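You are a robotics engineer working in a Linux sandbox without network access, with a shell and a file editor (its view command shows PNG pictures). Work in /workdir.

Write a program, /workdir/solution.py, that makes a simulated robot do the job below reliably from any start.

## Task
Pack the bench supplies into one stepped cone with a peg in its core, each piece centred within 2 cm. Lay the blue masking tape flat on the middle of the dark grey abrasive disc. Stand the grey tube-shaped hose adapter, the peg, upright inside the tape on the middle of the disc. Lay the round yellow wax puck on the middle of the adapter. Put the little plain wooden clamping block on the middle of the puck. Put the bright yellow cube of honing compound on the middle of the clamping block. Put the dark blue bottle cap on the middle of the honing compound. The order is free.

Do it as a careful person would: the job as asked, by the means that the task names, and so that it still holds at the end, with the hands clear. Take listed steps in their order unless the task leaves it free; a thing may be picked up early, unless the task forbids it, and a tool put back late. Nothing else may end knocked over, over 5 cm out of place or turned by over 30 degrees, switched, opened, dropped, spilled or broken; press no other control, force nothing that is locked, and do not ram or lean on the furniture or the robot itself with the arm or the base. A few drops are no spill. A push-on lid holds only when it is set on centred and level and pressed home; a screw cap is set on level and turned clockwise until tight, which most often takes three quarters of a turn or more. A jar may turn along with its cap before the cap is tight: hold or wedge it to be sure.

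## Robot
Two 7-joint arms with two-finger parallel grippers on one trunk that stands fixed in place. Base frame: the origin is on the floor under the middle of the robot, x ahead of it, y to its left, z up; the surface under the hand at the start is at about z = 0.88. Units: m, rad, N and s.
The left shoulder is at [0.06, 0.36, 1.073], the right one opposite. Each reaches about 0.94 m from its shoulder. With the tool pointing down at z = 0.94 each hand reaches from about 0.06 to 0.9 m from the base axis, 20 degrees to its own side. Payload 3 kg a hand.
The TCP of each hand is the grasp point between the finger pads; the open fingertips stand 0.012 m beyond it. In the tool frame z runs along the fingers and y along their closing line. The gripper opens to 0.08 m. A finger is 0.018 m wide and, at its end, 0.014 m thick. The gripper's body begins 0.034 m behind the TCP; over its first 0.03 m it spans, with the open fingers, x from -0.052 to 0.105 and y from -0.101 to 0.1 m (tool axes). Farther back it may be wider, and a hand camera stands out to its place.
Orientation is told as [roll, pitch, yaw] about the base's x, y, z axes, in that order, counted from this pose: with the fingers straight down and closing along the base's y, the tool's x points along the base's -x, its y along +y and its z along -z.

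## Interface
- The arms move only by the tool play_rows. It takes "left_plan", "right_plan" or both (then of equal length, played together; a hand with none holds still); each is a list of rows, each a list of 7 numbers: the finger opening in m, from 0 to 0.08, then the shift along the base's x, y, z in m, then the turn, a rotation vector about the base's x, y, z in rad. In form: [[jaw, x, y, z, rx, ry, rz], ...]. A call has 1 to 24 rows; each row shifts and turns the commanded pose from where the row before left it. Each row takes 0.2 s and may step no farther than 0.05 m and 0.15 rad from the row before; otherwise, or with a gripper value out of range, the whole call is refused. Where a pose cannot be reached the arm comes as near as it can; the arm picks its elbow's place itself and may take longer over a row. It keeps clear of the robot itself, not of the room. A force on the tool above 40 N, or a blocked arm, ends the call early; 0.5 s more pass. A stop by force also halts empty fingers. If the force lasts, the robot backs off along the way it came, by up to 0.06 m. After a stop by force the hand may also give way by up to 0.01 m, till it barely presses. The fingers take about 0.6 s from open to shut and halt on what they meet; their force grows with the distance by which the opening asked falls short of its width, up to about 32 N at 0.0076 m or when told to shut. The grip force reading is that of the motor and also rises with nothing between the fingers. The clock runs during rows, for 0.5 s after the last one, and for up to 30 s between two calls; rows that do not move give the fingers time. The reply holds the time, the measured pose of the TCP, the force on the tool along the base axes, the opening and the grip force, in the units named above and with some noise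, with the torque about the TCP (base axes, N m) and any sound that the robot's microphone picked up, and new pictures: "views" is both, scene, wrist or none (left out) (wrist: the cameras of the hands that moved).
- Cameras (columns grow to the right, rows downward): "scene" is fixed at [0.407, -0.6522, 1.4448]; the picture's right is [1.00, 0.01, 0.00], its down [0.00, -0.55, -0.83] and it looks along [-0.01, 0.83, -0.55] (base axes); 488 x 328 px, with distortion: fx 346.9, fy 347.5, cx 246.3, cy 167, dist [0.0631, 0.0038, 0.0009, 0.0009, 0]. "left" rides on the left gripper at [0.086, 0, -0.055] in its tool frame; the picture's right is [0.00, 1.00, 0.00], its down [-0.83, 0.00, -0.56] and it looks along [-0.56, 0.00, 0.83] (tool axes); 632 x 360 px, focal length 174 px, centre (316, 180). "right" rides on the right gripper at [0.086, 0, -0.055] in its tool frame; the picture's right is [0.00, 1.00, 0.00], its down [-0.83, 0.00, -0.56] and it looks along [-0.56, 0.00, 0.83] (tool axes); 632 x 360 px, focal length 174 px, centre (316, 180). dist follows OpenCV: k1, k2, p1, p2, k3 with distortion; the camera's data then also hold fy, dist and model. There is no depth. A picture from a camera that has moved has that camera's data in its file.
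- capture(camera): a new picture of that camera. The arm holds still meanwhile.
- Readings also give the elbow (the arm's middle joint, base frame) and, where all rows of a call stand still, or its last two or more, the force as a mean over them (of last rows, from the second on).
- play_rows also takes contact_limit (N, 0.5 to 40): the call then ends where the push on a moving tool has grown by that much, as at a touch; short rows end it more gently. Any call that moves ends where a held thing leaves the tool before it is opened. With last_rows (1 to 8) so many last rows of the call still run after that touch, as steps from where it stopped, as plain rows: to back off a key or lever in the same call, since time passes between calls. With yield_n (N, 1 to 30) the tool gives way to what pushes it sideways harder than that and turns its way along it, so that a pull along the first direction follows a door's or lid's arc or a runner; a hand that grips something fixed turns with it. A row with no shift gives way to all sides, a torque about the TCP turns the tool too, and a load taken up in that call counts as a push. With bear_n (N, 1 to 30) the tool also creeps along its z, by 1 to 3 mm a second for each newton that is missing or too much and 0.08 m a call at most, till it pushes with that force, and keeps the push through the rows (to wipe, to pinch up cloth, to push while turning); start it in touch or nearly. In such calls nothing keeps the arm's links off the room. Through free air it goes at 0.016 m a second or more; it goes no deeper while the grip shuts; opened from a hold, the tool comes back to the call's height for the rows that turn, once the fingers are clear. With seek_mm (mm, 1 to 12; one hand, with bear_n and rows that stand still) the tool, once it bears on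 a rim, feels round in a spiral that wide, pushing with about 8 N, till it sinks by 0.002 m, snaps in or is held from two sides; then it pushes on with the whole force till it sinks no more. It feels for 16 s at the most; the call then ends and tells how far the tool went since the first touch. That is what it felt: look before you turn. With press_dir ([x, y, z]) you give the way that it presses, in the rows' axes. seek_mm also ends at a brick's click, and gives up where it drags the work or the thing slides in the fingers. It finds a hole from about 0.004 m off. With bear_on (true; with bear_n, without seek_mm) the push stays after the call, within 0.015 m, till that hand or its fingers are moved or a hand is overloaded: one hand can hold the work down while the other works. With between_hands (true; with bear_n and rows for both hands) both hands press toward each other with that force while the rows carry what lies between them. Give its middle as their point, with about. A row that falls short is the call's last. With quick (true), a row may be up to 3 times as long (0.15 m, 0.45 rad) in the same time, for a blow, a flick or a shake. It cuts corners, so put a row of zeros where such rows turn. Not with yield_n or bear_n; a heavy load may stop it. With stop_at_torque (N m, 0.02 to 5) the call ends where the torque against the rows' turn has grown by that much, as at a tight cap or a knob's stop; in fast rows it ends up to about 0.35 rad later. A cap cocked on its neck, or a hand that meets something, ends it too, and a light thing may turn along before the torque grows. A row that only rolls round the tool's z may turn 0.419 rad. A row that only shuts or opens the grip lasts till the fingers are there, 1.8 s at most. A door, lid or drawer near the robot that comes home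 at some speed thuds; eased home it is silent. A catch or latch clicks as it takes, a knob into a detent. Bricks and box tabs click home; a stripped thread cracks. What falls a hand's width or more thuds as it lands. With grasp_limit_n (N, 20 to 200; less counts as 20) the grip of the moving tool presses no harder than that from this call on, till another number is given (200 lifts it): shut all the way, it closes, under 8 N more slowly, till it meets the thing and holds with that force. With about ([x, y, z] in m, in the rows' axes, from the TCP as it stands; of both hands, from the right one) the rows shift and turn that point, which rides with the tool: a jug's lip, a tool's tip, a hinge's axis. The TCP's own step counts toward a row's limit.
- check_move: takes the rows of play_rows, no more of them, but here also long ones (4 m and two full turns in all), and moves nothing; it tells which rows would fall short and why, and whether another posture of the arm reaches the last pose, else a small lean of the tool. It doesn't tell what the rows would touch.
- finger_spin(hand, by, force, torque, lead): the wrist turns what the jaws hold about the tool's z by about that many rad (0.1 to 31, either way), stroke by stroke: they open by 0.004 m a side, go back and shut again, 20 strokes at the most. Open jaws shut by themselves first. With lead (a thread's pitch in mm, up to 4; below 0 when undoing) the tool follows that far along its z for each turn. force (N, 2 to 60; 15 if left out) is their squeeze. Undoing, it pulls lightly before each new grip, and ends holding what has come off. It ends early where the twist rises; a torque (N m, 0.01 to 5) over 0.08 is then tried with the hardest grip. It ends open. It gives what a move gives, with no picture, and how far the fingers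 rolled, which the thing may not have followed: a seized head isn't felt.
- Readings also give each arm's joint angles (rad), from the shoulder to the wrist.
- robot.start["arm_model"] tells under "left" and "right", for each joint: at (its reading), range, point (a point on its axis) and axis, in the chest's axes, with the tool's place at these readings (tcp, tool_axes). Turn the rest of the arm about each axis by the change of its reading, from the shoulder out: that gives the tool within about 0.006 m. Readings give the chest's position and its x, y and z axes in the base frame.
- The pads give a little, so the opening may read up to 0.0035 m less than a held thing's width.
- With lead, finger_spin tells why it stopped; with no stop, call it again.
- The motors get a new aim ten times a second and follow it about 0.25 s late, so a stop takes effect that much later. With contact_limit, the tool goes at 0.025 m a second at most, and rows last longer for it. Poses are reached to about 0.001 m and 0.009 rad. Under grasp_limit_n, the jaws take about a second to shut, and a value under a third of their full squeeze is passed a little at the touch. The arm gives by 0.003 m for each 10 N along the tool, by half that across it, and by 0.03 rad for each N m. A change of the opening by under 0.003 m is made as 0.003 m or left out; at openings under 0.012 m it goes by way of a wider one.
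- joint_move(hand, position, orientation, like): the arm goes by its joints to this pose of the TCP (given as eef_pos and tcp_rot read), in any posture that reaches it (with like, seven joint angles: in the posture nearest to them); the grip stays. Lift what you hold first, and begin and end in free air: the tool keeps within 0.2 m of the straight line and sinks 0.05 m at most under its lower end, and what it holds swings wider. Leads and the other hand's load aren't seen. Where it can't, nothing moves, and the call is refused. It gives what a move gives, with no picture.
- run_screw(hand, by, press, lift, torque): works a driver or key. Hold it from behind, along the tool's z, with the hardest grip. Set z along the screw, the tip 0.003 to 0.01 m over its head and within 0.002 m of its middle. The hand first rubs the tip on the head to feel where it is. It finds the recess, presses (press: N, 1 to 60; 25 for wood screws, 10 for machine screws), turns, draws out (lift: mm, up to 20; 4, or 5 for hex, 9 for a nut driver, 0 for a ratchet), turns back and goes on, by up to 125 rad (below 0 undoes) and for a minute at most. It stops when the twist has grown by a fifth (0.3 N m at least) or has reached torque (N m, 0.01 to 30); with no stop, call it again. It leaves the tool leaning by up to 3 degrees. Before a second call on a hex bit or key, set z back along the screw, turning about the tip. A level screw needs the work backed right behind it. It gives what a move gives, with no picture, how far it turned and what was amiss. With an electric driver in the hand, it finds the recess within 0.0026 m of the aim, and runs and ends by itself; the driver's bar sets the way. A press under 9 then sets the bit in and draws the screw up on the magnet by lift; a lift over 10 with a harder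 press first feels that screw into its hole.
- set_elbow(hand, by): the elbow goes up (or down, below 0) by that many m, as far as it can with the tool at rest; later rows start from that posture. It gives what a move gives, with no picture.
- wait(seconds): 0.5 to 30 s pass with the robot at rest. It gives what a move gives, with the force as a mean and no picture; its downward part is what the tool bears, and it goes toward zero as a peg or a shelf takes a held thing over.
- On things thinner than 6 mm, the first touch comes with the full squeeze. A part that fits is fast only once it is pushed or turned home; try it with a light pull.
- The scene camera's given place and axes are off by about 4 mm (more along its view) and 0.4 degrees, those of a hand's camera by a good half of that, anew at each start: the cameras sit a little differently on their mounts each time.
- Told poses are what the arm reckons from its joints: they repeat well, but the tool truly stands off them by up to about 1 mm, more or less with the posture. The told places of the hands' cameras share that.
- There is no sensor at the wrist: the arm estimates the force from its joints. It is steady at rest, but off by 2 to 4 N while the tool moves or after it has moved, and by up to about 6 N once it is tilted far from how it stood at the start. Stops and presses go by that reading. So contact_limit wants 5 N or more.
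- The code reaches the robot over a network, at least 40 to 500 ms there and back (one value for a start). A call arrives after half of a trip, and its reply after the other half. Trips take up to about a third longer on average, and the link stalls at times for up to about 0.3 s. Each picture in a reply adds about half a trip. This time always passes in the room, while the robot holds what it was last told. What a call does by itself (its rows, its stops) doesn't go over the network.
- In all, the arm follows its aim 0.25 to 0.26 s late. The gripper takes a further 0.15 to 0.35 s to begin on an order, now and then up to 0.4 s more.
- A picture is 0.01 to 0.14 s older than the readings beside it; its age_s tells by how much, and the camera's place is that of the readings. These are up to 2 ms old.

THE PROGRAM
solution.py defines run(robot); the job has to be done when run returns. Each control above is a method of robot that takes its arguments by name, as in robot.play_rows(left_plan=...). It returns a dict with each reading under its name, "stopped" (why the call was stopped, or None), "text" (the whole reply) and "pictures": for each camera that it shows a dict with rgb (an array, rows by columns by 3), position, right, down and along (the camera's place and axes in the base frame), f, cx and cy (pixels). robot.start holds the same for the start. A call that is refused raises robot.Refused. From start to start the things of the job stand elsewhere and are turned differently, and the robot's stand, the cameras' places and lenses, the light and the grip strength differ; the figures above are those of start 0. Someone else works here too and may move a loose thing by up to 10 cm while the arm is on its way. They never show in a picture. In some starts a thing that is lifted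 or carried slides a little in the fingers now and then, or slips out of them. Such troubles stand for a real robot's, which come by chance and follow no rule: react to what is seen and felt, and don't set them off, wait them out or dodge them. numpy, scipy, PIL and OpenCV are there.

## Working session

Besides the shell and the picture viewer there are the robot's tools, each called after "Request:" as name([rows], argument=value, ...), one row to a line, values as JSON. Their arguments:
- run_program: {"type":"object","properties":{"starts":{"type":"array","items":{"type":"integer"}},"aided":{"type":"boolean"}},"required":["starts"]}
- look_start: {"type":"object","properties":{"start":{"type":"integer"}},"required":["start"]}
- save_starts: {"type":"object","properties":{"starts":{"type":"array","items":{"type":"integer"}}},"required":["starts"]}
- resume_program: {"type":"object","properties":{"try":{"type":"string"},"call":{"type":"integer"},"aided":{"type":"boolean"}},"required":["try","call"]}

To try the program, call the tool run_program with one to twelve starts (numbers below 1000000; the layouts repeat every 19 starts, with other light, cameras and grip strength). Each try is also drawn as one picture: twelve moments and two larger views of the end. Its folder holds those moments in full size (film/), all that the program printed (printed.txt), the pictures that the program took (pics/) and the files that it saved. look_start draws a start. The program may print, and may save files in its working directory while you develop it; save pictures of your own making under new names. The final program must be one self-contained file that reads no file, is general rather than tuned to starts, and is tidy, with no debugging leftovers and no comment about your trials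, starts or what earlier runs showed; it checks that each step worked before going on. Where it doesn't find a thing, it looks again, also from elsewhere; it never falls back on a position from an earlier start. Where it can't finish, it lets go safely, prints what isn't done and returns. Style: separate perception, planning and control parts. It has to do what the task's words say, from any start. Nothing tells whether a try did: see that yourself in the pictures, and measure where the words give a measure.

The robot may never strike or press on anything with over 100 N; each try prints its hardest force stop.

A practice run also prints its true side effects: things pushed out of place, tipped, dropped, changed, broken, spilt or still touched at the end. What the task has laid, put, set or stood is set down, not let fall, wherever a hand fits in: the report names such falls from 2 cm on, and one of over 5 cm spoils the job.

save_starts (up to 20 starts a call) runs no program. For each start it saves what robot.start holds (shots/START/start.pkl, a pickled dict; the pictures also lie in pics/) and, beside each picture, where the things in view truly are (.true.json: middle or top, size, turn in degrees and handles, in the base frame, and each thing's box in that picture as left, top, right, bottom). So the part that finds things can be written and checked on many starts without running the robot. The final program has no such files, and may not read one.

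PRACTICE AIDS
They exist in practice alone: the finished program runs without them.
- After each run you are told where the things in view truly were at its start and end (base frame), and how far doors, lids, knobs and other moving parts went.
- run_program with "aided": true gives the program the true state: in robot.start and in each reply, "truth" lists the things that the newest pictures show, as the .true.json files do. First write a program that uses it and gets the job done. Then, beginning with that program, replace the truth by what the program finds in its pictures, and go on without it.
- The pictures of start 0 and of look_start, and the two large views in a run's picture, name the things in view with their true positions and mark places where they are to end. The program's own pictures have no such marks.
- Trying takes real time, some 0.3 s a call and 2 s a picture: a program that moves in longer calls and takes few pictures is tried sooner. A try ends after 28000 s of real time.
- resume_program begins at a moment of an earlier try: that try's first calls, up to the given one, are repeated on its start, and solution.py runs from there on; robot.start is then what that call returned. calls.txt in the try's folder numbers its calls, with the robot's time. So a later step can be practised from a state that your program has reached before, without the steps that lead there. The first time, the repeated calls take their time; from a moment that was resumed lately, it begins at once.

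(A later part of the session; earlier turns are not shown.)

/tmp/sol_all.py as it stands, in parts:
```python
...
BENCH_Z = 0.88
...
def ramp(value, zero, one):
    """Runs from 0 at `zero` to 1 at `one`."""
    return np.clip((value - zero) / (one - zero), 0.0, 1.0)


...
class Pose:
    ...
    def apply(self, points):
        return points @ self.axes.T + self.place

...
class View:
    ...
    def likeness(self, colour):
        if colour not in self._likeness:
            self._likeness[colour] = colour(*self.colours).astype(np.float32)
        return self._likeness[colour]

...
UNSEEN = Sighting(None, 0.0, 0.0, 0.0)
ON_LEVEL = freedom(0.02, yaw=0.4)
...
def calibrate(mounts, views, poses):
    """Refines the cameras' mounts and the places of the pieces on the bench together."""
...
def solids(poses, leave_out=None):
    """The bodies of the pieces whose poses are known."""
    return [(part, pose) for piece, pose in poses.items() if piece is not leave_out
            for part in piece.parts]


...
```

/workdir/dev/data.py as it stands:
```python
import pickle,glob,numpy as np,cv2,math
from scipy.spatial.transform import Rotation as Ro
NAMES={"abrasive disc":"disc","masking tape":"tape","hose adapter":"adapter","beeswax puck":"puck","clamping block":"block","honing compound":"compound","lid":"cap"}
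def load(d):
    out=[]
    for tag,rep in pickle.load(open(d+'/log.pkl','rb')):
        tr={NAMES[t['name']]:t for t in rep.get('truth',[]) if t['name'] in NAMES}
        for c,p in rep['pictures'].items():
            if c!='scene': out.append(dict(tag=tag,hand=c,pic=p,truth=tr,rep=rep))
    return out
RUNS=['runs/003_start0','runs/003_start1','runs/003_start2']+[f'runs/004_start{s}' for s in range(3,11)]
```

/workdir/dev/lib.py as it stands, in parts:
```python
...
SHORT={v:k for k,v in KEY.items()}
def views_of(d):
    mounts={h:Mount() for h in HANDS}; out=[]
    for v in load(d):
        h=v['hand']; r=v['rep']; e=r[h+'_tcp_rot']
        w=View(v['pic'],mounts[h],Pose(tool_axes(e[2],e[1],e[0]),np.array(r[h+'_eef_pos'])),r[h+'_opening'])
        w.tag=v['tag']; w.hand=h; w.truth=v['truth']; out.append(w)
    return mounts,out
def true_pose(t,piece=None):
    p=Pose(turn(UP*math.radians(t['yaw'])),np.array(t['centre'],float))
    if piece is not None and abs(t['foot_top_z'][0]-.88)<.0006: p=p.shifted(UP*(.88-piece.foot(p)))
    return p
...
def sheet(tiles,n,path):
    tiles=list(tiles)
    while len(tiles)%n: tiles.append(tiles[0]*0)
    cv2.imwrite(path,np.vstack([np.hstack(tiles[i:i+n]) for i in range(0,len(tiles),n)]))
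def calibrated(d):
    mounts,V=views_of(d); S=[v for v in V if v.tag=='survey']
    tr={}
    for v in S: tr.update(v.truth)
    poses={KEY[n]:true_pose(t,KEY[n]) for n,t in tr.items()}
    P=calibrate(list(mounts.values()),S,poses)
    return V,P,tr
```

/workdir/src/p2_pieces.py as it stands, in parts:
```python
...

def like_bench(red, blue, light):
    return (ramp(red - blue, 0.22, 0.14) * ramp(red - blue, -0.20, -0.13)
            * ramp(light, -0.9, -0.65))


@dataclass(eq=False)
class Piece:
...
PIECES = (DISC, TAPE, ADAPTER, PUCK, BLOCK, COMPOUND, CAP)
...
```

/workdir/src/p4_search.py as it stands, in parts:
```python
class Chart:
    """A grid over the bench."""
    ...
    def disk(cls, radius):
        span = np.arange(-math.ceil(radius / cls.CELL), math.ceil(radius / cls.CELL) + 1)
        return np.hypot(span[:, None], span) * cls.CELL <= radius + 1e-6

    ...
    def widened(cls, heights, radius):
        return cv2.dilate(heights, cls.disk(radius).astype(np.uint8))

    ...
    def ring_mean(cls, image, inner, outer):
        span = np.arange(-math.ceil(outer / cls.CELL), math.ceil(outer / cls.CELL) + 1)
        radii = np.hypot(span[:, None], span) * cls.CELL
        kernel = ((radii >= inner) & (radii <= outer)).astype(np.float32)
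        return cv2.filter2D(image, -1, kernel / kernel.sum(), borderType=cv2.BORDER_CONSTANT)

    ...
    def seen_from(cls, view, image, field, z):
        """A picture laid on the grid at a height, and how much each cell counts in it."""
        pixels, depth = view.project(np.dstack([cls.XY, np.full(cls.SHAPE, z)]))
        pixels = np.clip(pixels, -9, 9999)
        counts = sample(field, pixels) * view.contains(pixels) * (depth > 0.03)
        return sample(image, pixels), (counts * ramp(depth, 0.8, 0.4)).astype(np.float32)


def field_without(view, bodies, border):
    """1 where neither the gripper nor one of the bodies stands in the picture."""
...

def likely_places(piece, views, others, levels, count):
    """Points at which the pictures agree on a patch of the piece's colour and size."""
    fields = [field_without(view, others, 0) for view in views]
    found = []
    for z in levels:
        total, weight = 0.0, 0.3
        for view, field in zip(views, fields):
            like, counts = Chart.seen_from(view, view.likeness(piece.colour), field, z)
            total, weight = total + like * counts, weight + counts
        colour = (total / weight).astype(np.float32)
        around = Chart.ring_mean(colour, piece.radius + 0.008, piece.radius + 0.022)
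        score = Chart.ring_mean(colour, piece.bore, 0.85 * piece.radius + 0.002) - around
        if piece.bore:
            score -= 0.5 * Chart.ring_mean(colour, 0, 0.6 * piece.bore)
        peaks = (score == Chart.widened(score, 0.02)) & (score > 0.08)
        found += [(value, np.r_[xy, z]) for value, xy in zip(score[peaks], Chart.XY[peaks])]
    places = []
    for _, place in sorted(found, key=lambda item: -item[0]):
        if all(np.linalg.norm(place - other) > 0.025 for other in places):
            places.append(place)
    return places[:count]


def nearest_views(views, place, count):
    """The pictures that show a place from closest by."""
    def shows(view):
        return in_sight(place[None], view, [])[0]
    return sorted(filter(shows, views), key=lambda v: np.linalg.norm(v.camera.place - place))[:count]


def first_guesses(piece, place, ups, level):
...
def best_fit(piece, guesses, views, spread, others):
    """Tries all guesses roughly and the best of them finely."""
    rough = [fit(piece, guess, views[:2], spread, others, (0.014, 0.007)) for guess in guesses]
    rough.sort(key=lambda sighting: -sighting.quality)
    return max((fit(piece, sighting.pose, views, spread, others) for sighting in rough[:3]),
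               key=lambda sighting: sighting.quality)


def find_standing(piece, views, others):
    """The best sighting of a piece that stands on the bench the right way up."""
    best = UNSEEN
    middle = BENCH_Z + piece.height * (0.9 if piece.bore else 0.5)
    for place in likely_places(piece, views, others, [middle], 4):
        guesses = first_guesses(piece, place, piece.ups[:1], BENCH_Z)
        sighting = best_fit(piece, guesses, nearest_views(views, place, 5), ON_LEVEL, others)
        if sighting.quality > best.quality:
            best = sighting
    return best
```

```bash
cd /workdir; python3 - <<'E'
p='/workdir/src/p2_pieces.py'; s=open(p).read()
a=s.index('def like_bench'); b=s.index('@dataclass(eq=False)')
s=s[:a]+'''def like_bench(red, blue, light):
    not_grey = ramp(red - blue + 0.2 * np.minimum(light, 0), -0.16, -0.10)
    return ramp(red - blue, 0.21, 0.14) * not_grey * ramp(light, -0.75, -0.5)


'''+s[b:]
open(p,'w').write(s)
p='/workdir/src/p4_search.py'; s=open(p).read()
a=s.index('def likely_places'); b=s.index('def nearest_views')
s=s[:a]+'''def colour_votes(views, fields, colour, z):
    """For each cell at a height: how many pictures show a colour there, and how many see it."""
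    votes, voters = 0.0, 0.0
    for view, field in zip(views, fields):
        like, counts = Chart.seen_from(view, view.likeness(colour), field, z)
        votes, voters = votes + like * counts, voters + counts
    return votes, voters


def chart_bench(views):
    """How far inside the bench's edge each cell lies; below zero outside."""
    votes, voters = colour_votes(views, [view.open_field for view in views], like_bench, BENCH_Z)
    patches = ndimage.label(ndimage.binary_opening(votes > 0.6 * voters + 0.1, Chart.disk(0.01)))[0]
    largest = patches == 1 + np.argmax(np.bincount(patches.ravel(), minlength=2)[1:])
    top = np.zeros(Chart.SHAPE, np.uint8)
    if largest.any():
        cv2.fillConvexPoly(top, cv2.convexHull(cv2.findNonZero(largest.astype(np.uint8))), 1)
    return (ndimage.distance_transform_edt(top) - ndimage.distance_transform_edt(1 - top)) * Chart.CELL


def chart_clutter(views, poses, inland):
    """The heights of all but the pieces: whatever hides the bench's wood from every side."""
    fields = [field_without(view, solids(poses), 2) for view in views]
    heights = np.zeros(Chart.SHAPE, np.float32)
    standing = inland > 0.005
    for piece, pose in poses.items():
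        standing &= Chart.widened(footprint(piece, pose), 0.01) == 0
    for z in BENCH_Z + np.arange(0.005, 0.16, 0.005):
        votes, voters = colour_votes(views, fields, like_bench, z)
        solid = (voters > 0.3) & (votes < np.minimum(0.35 * voters, 1.6))
        if z > BENCH_Z + 0.032:
            standing &= Chart.widened(heights, 0.005) > z - 0.012
        heights[ndimage.binary_opening(solid & standing, np.ones((2, 2)))] = z + 0.003
    return heights


def footprint(piece, pose):
    """A chart with the height of a piece's top wherever it covers the bench."""
    heights = np.zeros(Chart.SHAPE, np.float32)
    cells = np.c_[Chart.cells(pose.apply(piece.hull.corners))[::-1]].astype(np.int32)
    return cv2.fillConvexPoly(heights, cv2.convexHull(cells), float(piece.top(pose)))


def likely_places(piece, views, others, inland, level_sets, count):
    """Points at which the pictures agree on a patch of the piece's colour and size.

    The colour has to show at all heights of a set of levels.
    """
    fields = [field_without(view, others, 0) for view in views]
    found = []
    for levels in level_sets:
        shares = [colour_votes(views, fields, piece.colour, z) for z in levels]
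        colour = np.min([votes / (voters + 0.3) for votes, voters in shares], axis=0)
        around = Chart.ring_mean(colour, piece.radius + 0.008, piece.radius + 0.022)
        score = Chart.ring_mean(colour, piece.bore, 0.85 * piece.radius + 0.002) - around
        if piece.bore:
            score -= 0.5 * Chart.ring_mean(colour, 0, 0.6 * piece.bore)
        peaks = (score == Chart.widened(score, 0.02)) & (score > 0.08) & (inland > 0)
        found += [(value, np.r_[xy, np.mean(levels)])
                  for value, xy in zip(score[peaks], Chart.XY[peaks])]
    places = []
    for _, place in sorted(found, key=lambda item: -item[0]):
        if all(np.linalg.norm(place - other) > 0.025 for other in places):
            places.append(place)
    return places[:count]


'''+s[b:]
a=s.index('def find_standing')
s=s[:a]+'''def find_standing(piece, views, others, inland):
    """The best sighting of a piece that stands on the bench the right way up."""
    best = UNSEEN
    levels = BENCH_Z + piece.height * np.array([0.9] if piece.bore else [0.2, 0.8])
    for place in likely_places(piece, views, others, inland, [levels], 6):
        guesses = first_guesses(piece, place, piece.ups[:1], BENCH_Z)
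        sighting = best_fit(piece, guesses, nearest_views(views, place, 5), ON_LEVEL, others)
        if sighting.quality > best.quality:
            best = sighting
    return best
'''
open(p,'w').write(s)
E
cat > /tmp/t3.py <<'E'
import sys; sys.path.insert(0,'dev')
from lib import *
np.set_printoptions(precision=1,suppress=True,linewidth=200)
T=[]
for d in RUNS:
    mounts,V=views_of(d); S=[v for v in V if v.tag=='survey']
    tr={};allt={}
    for v in S: tr.update(v.truth)
    for x in load(d):
        if x['tag']=='survey': allt.update({t['name']:t for t in x['rep']['truth']})
    t0=time.time(); out=[]; inland=chart_bench(S); P={}
    for p in PIECES:
        t=true_pose(tr[SHORT[p]],p)
        levels = BENCH_Z + p.height * np.array([0.9] if p.bore else [0.2, 0.8])
        res=[]
        for k,place in enumerate(likely_places(p,S,[],inland,[levels],6)):
            s=best_fit(p,first_guesses(p,place,p.ups[:1],BENCH_Z),nearest_views(S,place,5),ON_LEVEL,[])
            res.append((np.linalg.norm(s.pose.place-t.place),s.quality,k,s.pose))
        P[p]=max(res,key=lambda r:r[1])[3]
        good=[r for r in res if r[0]<.01]; bad=[r[1] for r in res if r[0]>=.01]
        out.append(f"{SHORT[p]} "+(f"#{good[0][2]} {good[0][0]*1000:.0f}mm {good[0][1]:.2f}" if good else 'MISS')+f"/{max(bad+[0]):.2f}")
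    print(d[-7:],'%.1fs'%(time.time()-t0),' | '.join(out))
    P=calibrate(list(mounts.values()),S,P); inland=chart_bench(S)
    t0=time.time(); H=chart_clutter(S,P,inland); o=[]
    for n,t in allt.items():
        if n in NAMES or t['foot_top_z'][1]<.9 or 'insert' in n or 'dog' in n or 'chisel' in n: continue
        c=Chart.cells(np.array(t['centre'])); o.append(f"{n[:9]} {(Chart.widened(H,.015)[c]-t['foot_top_z'][1])*1000:.0f}")
    print('    %.1fs'%(time.time()-t0),*o)
    im=cv2.applyColorMap((ramp(H,.88,1.0)*255).astype(np.uint8),cv2.COLORMAP_TURBO); im[inland<0]=0
    for p in P: im[footprint(p,P[p])>0]=255
    T.append(cv2.resize(im,None,fx=1.7,fy=1.7,interpolation=cv2.INTER_NEAREST))
sheet(T,3,'dev/z.png')
E
python3 /tmp/t3.py
```

```text
_start0 4.1s disc #0 1mm 0.91/0.04 | tape #0 1mm 0.72/0.01 | adapter #0 2mm 0.55/0.23 | puck #0 1mm 0.51/0.15 | block #0 4mm 0.79/0.41 | compound #0 1mm 0.82/0.00 | cap #0 2mm 0.82/0.21
    2.3s beech bla 48 wax tin l 37 wax tin 40 sanding b 33 wooden ma -18 waterston -916 star wren -900 helical c 57 cutterhea 92
_start1 3.6s disc #0 2mm 0.72/0.05 | tape #0 3mm 0.77/0.02 | adapter #0 5mm 0.75/0.19 | puck #0 2mm 0.88/0.18 | block #0 1mm 0.93/0.51 | compound #0 1mm 0.97/0.01 | cap #0 1mm 0.99/0.18
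    2.6s beech bla 48 wax tin l 42 wax tin 45 wooden ma -33 sanding b 28 waterston -916 star wren -900 helical c 57 cutterhea 82
_start2 4.2s disc #0 1mm 0.95/0.08 | tape #0 1mm 0.95/0.02 | adapter #0 1mm 0.88/0.20 | puck #0 1mm 0.98/0.10 | block #0 1mm 0.93/0.55 | compound #0 1mm 0.94/0.00 | cap #0 1mm 0.85/0.23
    2.6s beech bla 53 wax tin l 32 wax tin 35 sanding b 28 waterston -916 wooden ma -23 star wren -900 helical c 57 cutterhea 87
_start3 3.9s disc #0 1mm 0.93/0.07 | tape #0 2mm 0.90/0.02 | adapter #2 2mm 0.78/0.17 | puck #0 1mm 0.97/0.14 | block #0 1mm 0.96/0.47 | compound #0 1mm 0.92/0.00 | cap #0 1mm 0.91/0.17
    2.4s wax tin l 82 beech bla 68 wax tin 85 sanding b 33 waterston -916 wooden ma -18 star wren -900 helical c 37 cutterhea 67
_start4 3.9s disc #0 3mm 0.88/0.03 | tape #0 2mm 0.79/0.01 | adapter #0 3mm 0.85/0.19 | puck #0 3mm 0.71/0.18 | block #0 4mm 0.72/0.50 | compound #0 2mm 0.67/0.04 | cap #0 3mm 0.72/0.17
    2.1s wax tin l 37 wax tin 40 beech bla 63 sanding b 33 wooden ma -13 waterston -916 star wren -900 helical c 57 cutterhea 92
_start5 3.1s disc #0 2mm 0.87/0.06 | tape #0 1mm 0.98/0.02 | adapter #0 1mm 0.82/0.17 | puck #0 3mm 0.74/0.29 | block #0 1mm 0.80/0.46 | compound #0 2mm 0.77/0.00 | cap #0 2mm 0.80/0.16
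    2.2s beech bla 73 wax tin l 62 wax tin 65 sanding b 33 waterston -916 wooden ma -28 star wren -900 helical c 37 cutterhea 62
_start6 5.0s disc #0 3mm 0.71/0.02 | tape #0 1mm 0.84/0.01 | adapter #3 4mm 0.57/0.19 | puck #0 3mm 0.74/0.10 | block #0 4mm 0.65/0.44 | compound #0 3mm 0.67/0.00 | cap #0 2mm 0.80/0.14
    2.2s wax tin l 42 beech bla 68 wax tin 45 wooden ma -13 sanding b 33 waterston -916 star wren -900 helical c 57 cutterhea 87
_start7 4.4s disc #0 2mm 0.86/0.06 | tape #0 3mm 0.94/0.02 | adapter #0 3mm 0.92/0.24 | puck #0 2mm 0.76/0.18 | block #0 3mm 0.85/0.43 | compound #0 1mm 0.95/0.00 | cap #0 1mm 0.90/0.19
    3.5s beech bla 48 wax tin l 42 wax tin 45 wooden ma -33 sanding b 33 waterston -916 star wren -900 helical c 72 cutterhea 87
_start8 3.7s disc #0 1mm 0.87/0.03 | tape #0 1mm 0.89/0.02 | adapter #0 3mm 0.73/0.21 | puck #0 1mm 0.87/0.19 | block #0 1mm 0.86/0.50 | compound #0 1mm 0.89/0.00 | cap #0 2mm 0.80/0.22
    2.0s beech bla 48 wax tin l 32 wax tin 35 sanding b 38 wooden ma -23 waterston -916 star wren -900 helical c 57 cutterhea 92
_start9 4.4s disc #0 2mm 0.86/0.04 | tape #0 0mm 0.85/0.03 | adapter #0 2mm 0.76/0.19 | puck #0 4mm 0.82/0.16 | block #0 2mm 0.87/0.52 | compound #0 3mm 0.56/0.00 | cap #0 3mm 0.73/0.18
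    2.1s beech bla 48 wax tin l 67 wax tin 70 sanding b 38 wooden ma -23 waterston -916 star wren -900 helical c 57 cutterhea 92
start10 3.1s disc #0 3mm 0.72/0.05 | tape #0 2mm 0.88/0.02 | adapter #0 2mm 0.94/0.21 | puck #0 4mm 0.65/0.17 | block #0 2mm 0.86/0.37 | compound #0 4mm 0.61/0.00 | cap #0 3mm 0.78/0.14
    2.1s wax tin l 37 wax tin 40 beech bla 58 sanding b 28 wooden ma -18 waterston -916 helical c 62 star wren -900 cutterhea 92
```

View /workdir/dev/z.png

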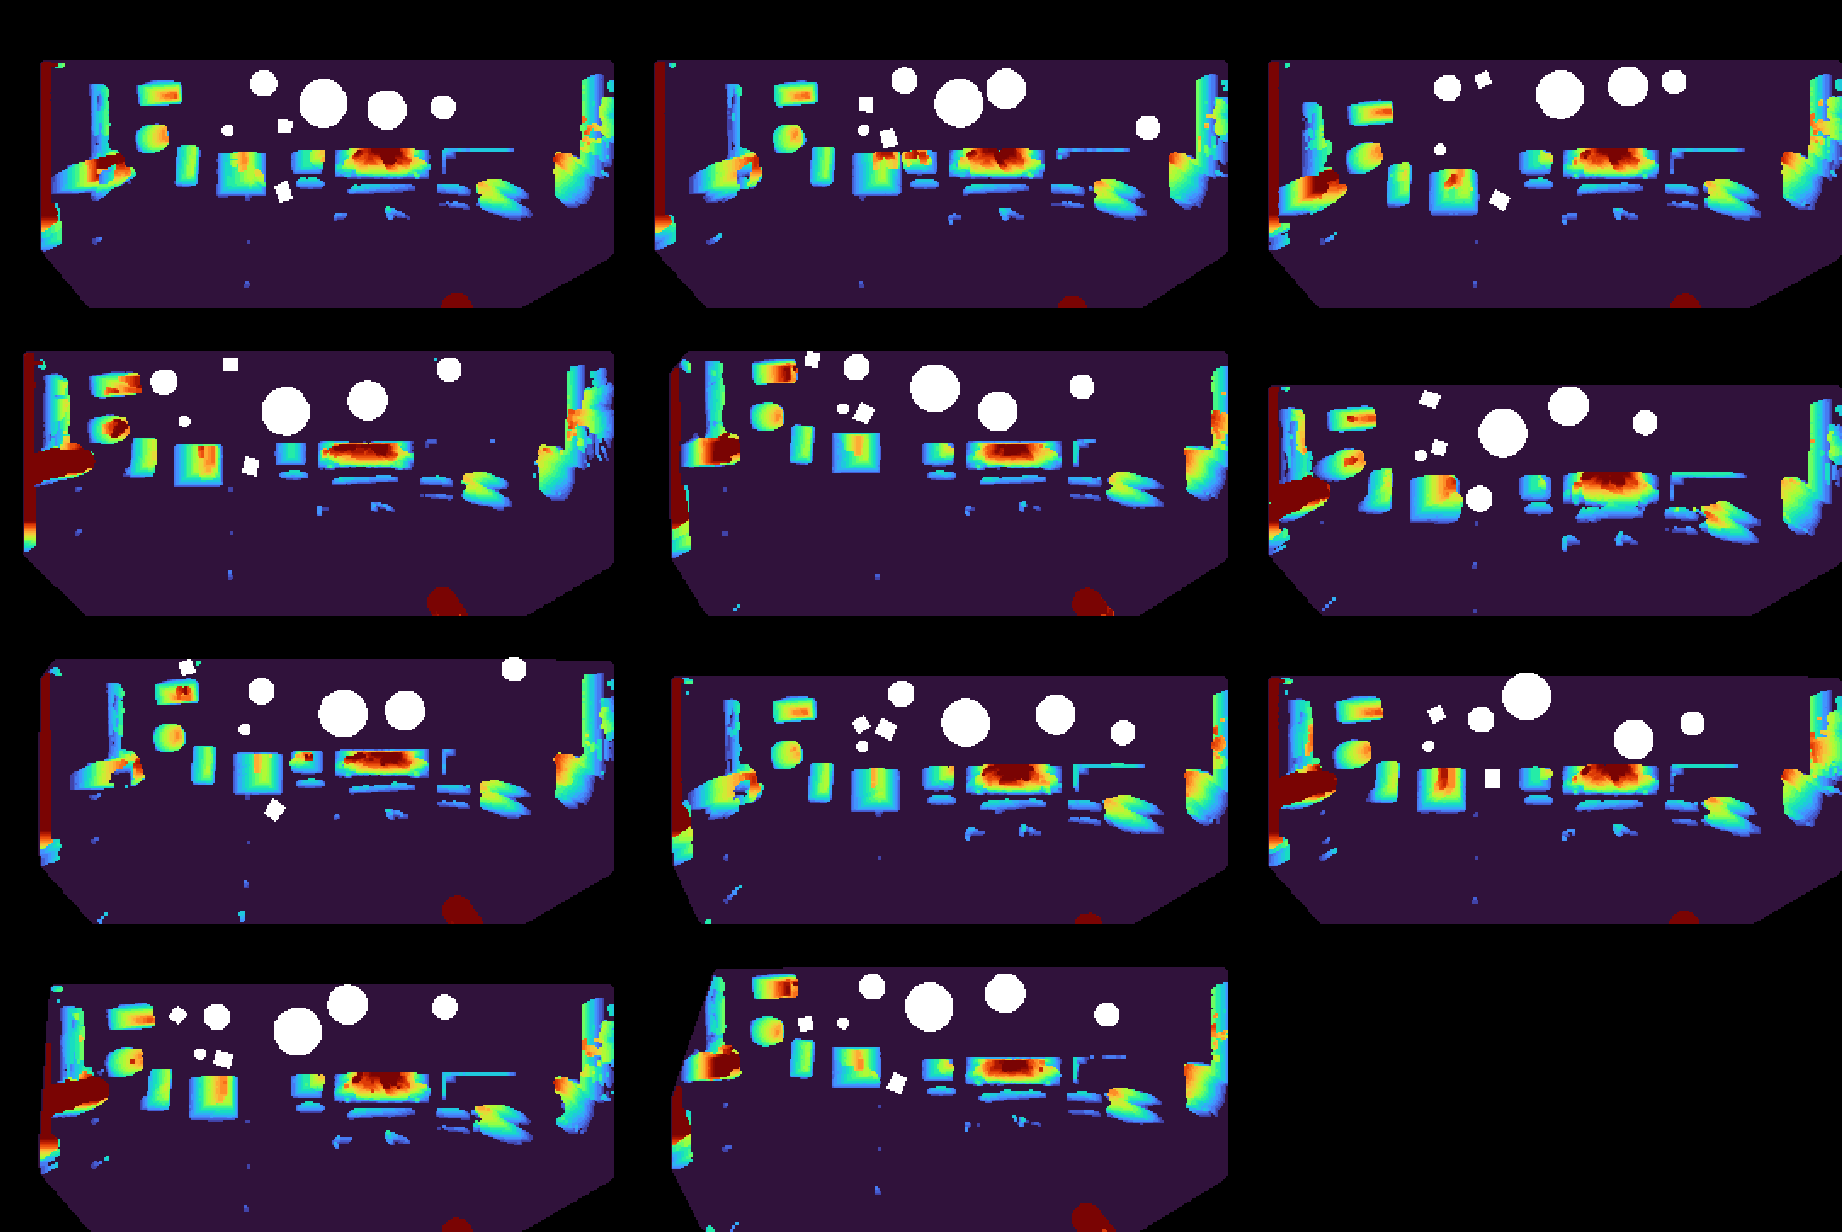

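```bash
cd /workdir; cat > /tmp/t6.py <<'E'
import sys; sys.path.insert(0,'dev')
from lib import *
np.set_printoptions(precision=1,suppress=True,linewidth=200)
T=[]
def agreement(views,fields,images,z,sig):
    blur=lambda a,s:cv2.GaussianBlur(a,(0,0),s)
    total=energy=own=w1=w2=0.
    for v,f,im in zip(views,fields,images):
        g,c=Chart.seen_from(v,im,f,z)
        g=g-blur(g*c,1.5)/(blur(c,1.5)+1e-4)
        g=g/np.sqrt(blur(g*g*c,sig)/(blur(c,sig)+1e-4)+.012**2)
        total=total+g*c; own=own+(g*c)**2; w1=w1+c; w2=w2+c*c
    return blur(total**2-own,sig)/(blur(w1**2-w2,sig)+.5)
for d in [RUNS[i] for i in (0,3,5)]:
    V,P,tr=calibrated(d); S=[v for v in V if v.tag=='survey']
    inland=chart_bench(S); H=chart_clutter(S,P,inland)
    t0=time.time()
    fields=[field_without(v,solids(P),2) for v in S]
    images=[cv2.GaussianBlur(v.colours[2],(0,0),.8) for v in S]
    zs=BENCH_Z+np.arange(0,.13,.004)
    A=np.array([agreement(S,fields,images,z,2.) for z in zs])
    print(time.time()-t0)
    Z=zs[A.argmax(0)]; Q=A.max(0)
    for M,mask in ((H,inland<0),(Z,(inland<0)|(Q<.35))):
        im=cv2.applyColorMap((ramp(M,.88,1.0)*255).astype(np.uint8),cv2.COLORMAP_TURBO); im[mask]=0
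        T.append(cv2.resize(im,None,fx=1.7,fy=1.7,interpolation=cv2.INTER_NEAREST))
    T.append(cv2.resize(np.dstack([(ramp(Q,0,1)*255).astype(np.uint8)]*3),None,fx=1.7,fy=1.7))
sheet(T,3,'dev/z.png')
E
python3 /tmp/t6.py
```

```text
3.7897536754608154
2.453603744506836
2.820328950881958
```

View /workdir/dev/z.png

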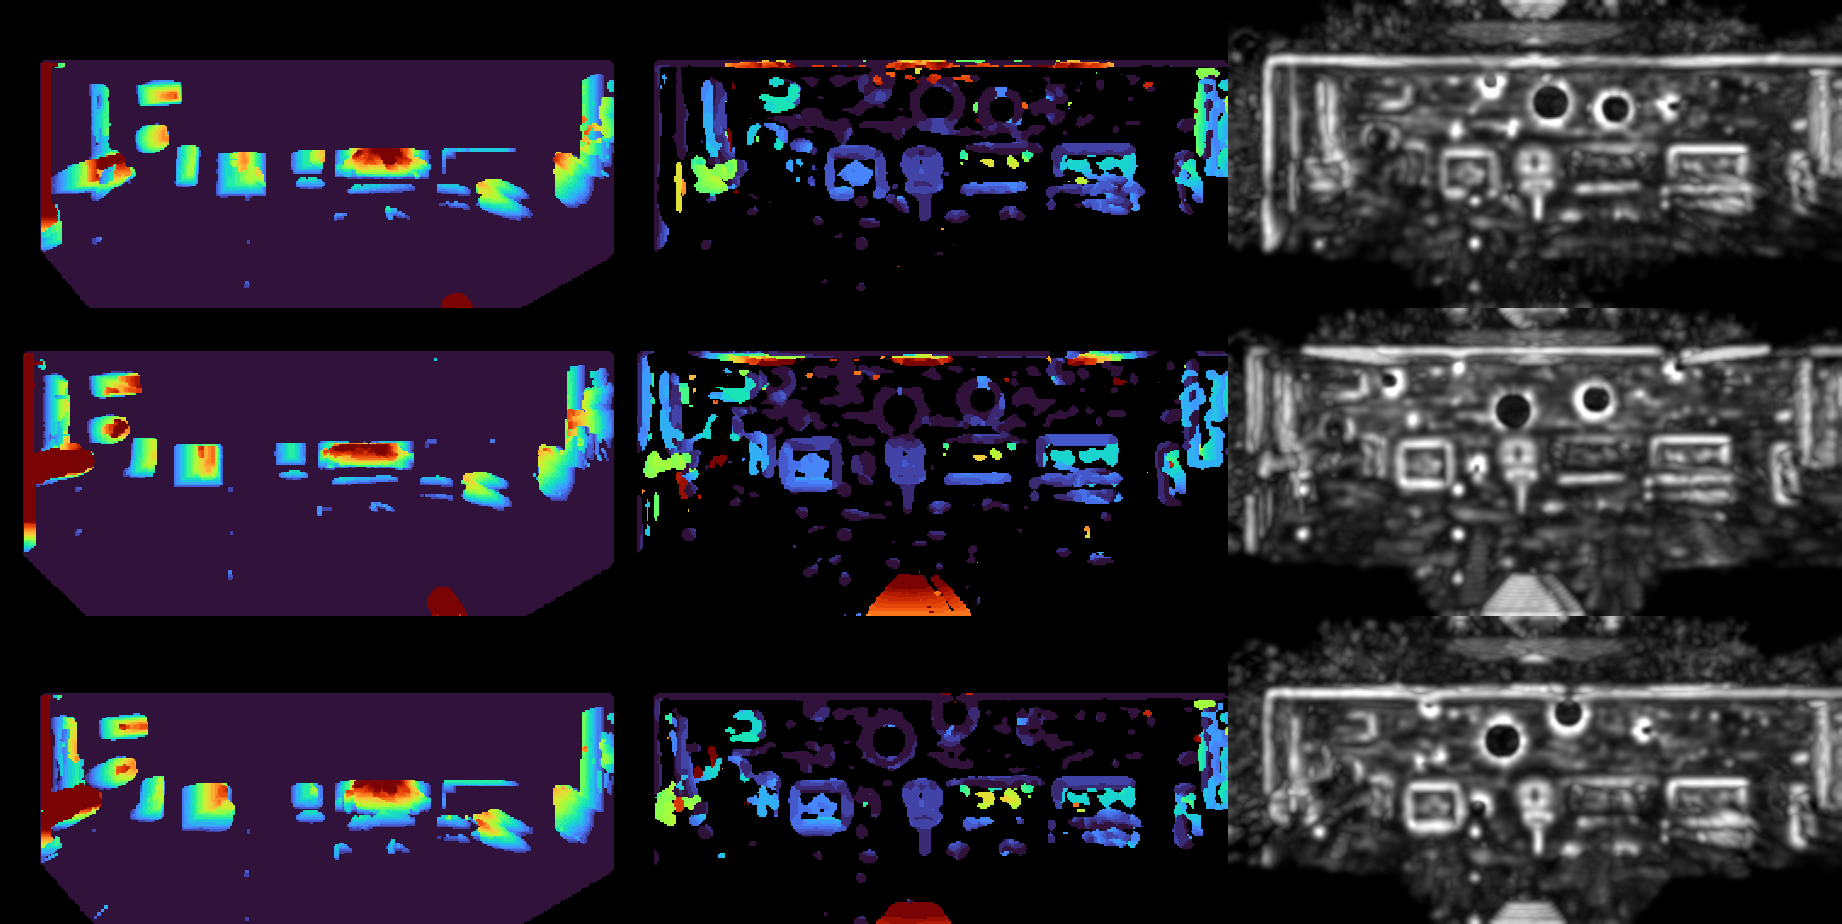

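```bash
cd /workdir; python3 - <<'E'
p='/workdir/src/p2_pieces.py'; s=open(p).read()
s=s.replace('''    return ramp(red - blue, 0.21, 0.14) * not_grey * ramp(light, -0.75, -0.5)
''','''    not_pink = ramp(red + np.minimum(blue, 0.02), 0.10, 0.06)
    return ramp(red - blue, 0.21, 0.14) * not_grey * not_pink * ramp(light, -0.75, -0.5)
''')
open(p,'w').write(s)
p='/workdir/src/p4_search.py'; s=open(p).read()
a=s.index('def chart_clutter'); b=s.index('def footprint')
s=s[:a]+'''def texture_agreement(views, fields, z):
    """How well the pictures' textures coincide when they are laid on the grid at a height."""
    def blur(image, cells):
        return cv2.GaussianBlur(image, (0, 0), cells)

    total = own = weight = own_weight = 0.0
    for view, field in zip(views, fields):
        light, counts = Chart.seen_from(view, blur(view.colours[2], 0.8), field, z)
        grain = light - blur(light * counts, 1.5) / (blur(counts, 1.5) + 1e-4)
        grain *= counts / np.sqrt(blur(grain ** 2 * counts, 2) / (blur(counts, 2) + 1e-4) + 1.5e-4)
        total, own = total + grain, own + grain ** 2
        weight, own_weight = weight + counts, own_weight + counts ** 2
    return blur(total ** 2 - own, 2) / (blur(weight ** 2 - own_weight, 2) + 0.5)


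def chart_clutter(views, poses, inland):
    """The heights of all things but the pieces; 0 where the bench is bare.

    What hides the bench's wood from every side gives an upper bound, which is
    lowered where the pictures' textures show a surface under it.
    """
    fields = [field_without(view, solids(poses), 2) for view in views]
    bound, surface, agreed = np.zeros((3,) + Chart.SHAPE, np.float32)
    standing = inland > 0.015
    for piece, pose in poses.items():
        standing &= Chart.widened(footprint(piece, pose), 0.01) == 0
    for z in BENCH_Z + np.arange(0.005, 0.16, 0.005):
        votes, voters = colour_votes(views, fields, like_bench, z)
        if z > BENCH_Z + 0.032:
            standing &= Chart.widened(bound, 0.005) > z - 0.012
        solid = standing & (voters > 0.3) & (votes < np.minimum(0.35 * voters, 1.6))
        solid = ndimage.binary_opening(solid, np.ones((2, 2)))
        bound[solid] = z + 0.003
        agreement = texture_agreement(views, fields, z) * solid
        surface[agreement > np.maximum(agreed, 0.3)] = z + 0.006
        agreed = np.maximum(agreed, agreement)
    nearby = Chart.widened(surface, 0.04)
    lowered = np.minimum(bound, np.maximum(nearby, BENCH_Z + 0.4 * (bound - BENCH_Z)))
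    return np.where(nearby > 0, lowered, bound)


'''+s[b:]
open(p,'w').write(s)
E
python3 /tmp/t3.py | grep -v disc
```

```text
    8.4s beech bla 6 wax tin l 5 wax tin 8 sanding b 6 wooden ma -18 waterston -916 star wren -900 helical c 5 cutterhea 35
    4.2s beech bla 6 wax tin l 5 wax tin 8 wooden ma -33 sanding b 6 waterston -916 star wren -900 helical c 5 cutterhea 35
    4.1s beech bla 6 wax tin l 5 wax tin 8 sanding b 6 waterston 10 wooden ma -25 star wren -900 helical c 5 cutterhea 35
    4.4s wax tin l 8 beech bla 21 wax tin 11 sanding b 6 waterston 10 wooden ma -18 star wren -900 helical c 5 cutterhea 35
    4.1s wax tin l 15 wax tin 18 beech bla 6 sanding b 6 wooden ma -25 waterston 10 star wren -900 helical c 5 cutterhea 35
    4.1s beech bla 6 wax tin l 5 wax tin 8 sanding b 6 waterston -916 wooden ma -28 star wren -900 helical c 5 cutterhea 35
    4.4s wax tin l 5 beech bla 6 wax tin 8 wooden ma -25 sanding b 6 waterston -3 star wren -900 helical c 5 cutterhea 35
    4.1s beech bla 6 wax tin l 15 wax tin 18 wooden ma -33 sanding b 6 waterston -916 star wren -900 helical c 25 cutterhea 55
    4.5s beech bla 6 wax tin l 5 wax tin 8 sanding b 6 wooden ma -25 waterston 10 star wren -900 helical c 5 cutterhea 35
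    5.6s beech bla 6 wax tin l 5 wax tin 8 sanding b 6 wooden ma -23 waterston -916 star wren -900 helical c 5 cutterhea 35
    4.4s wax tin l 15 wax tin 18 beech bla 21 sanding b 6 wooden ma -23 waterston 10 helical c 5 star wren -900 cutterhea 35
```

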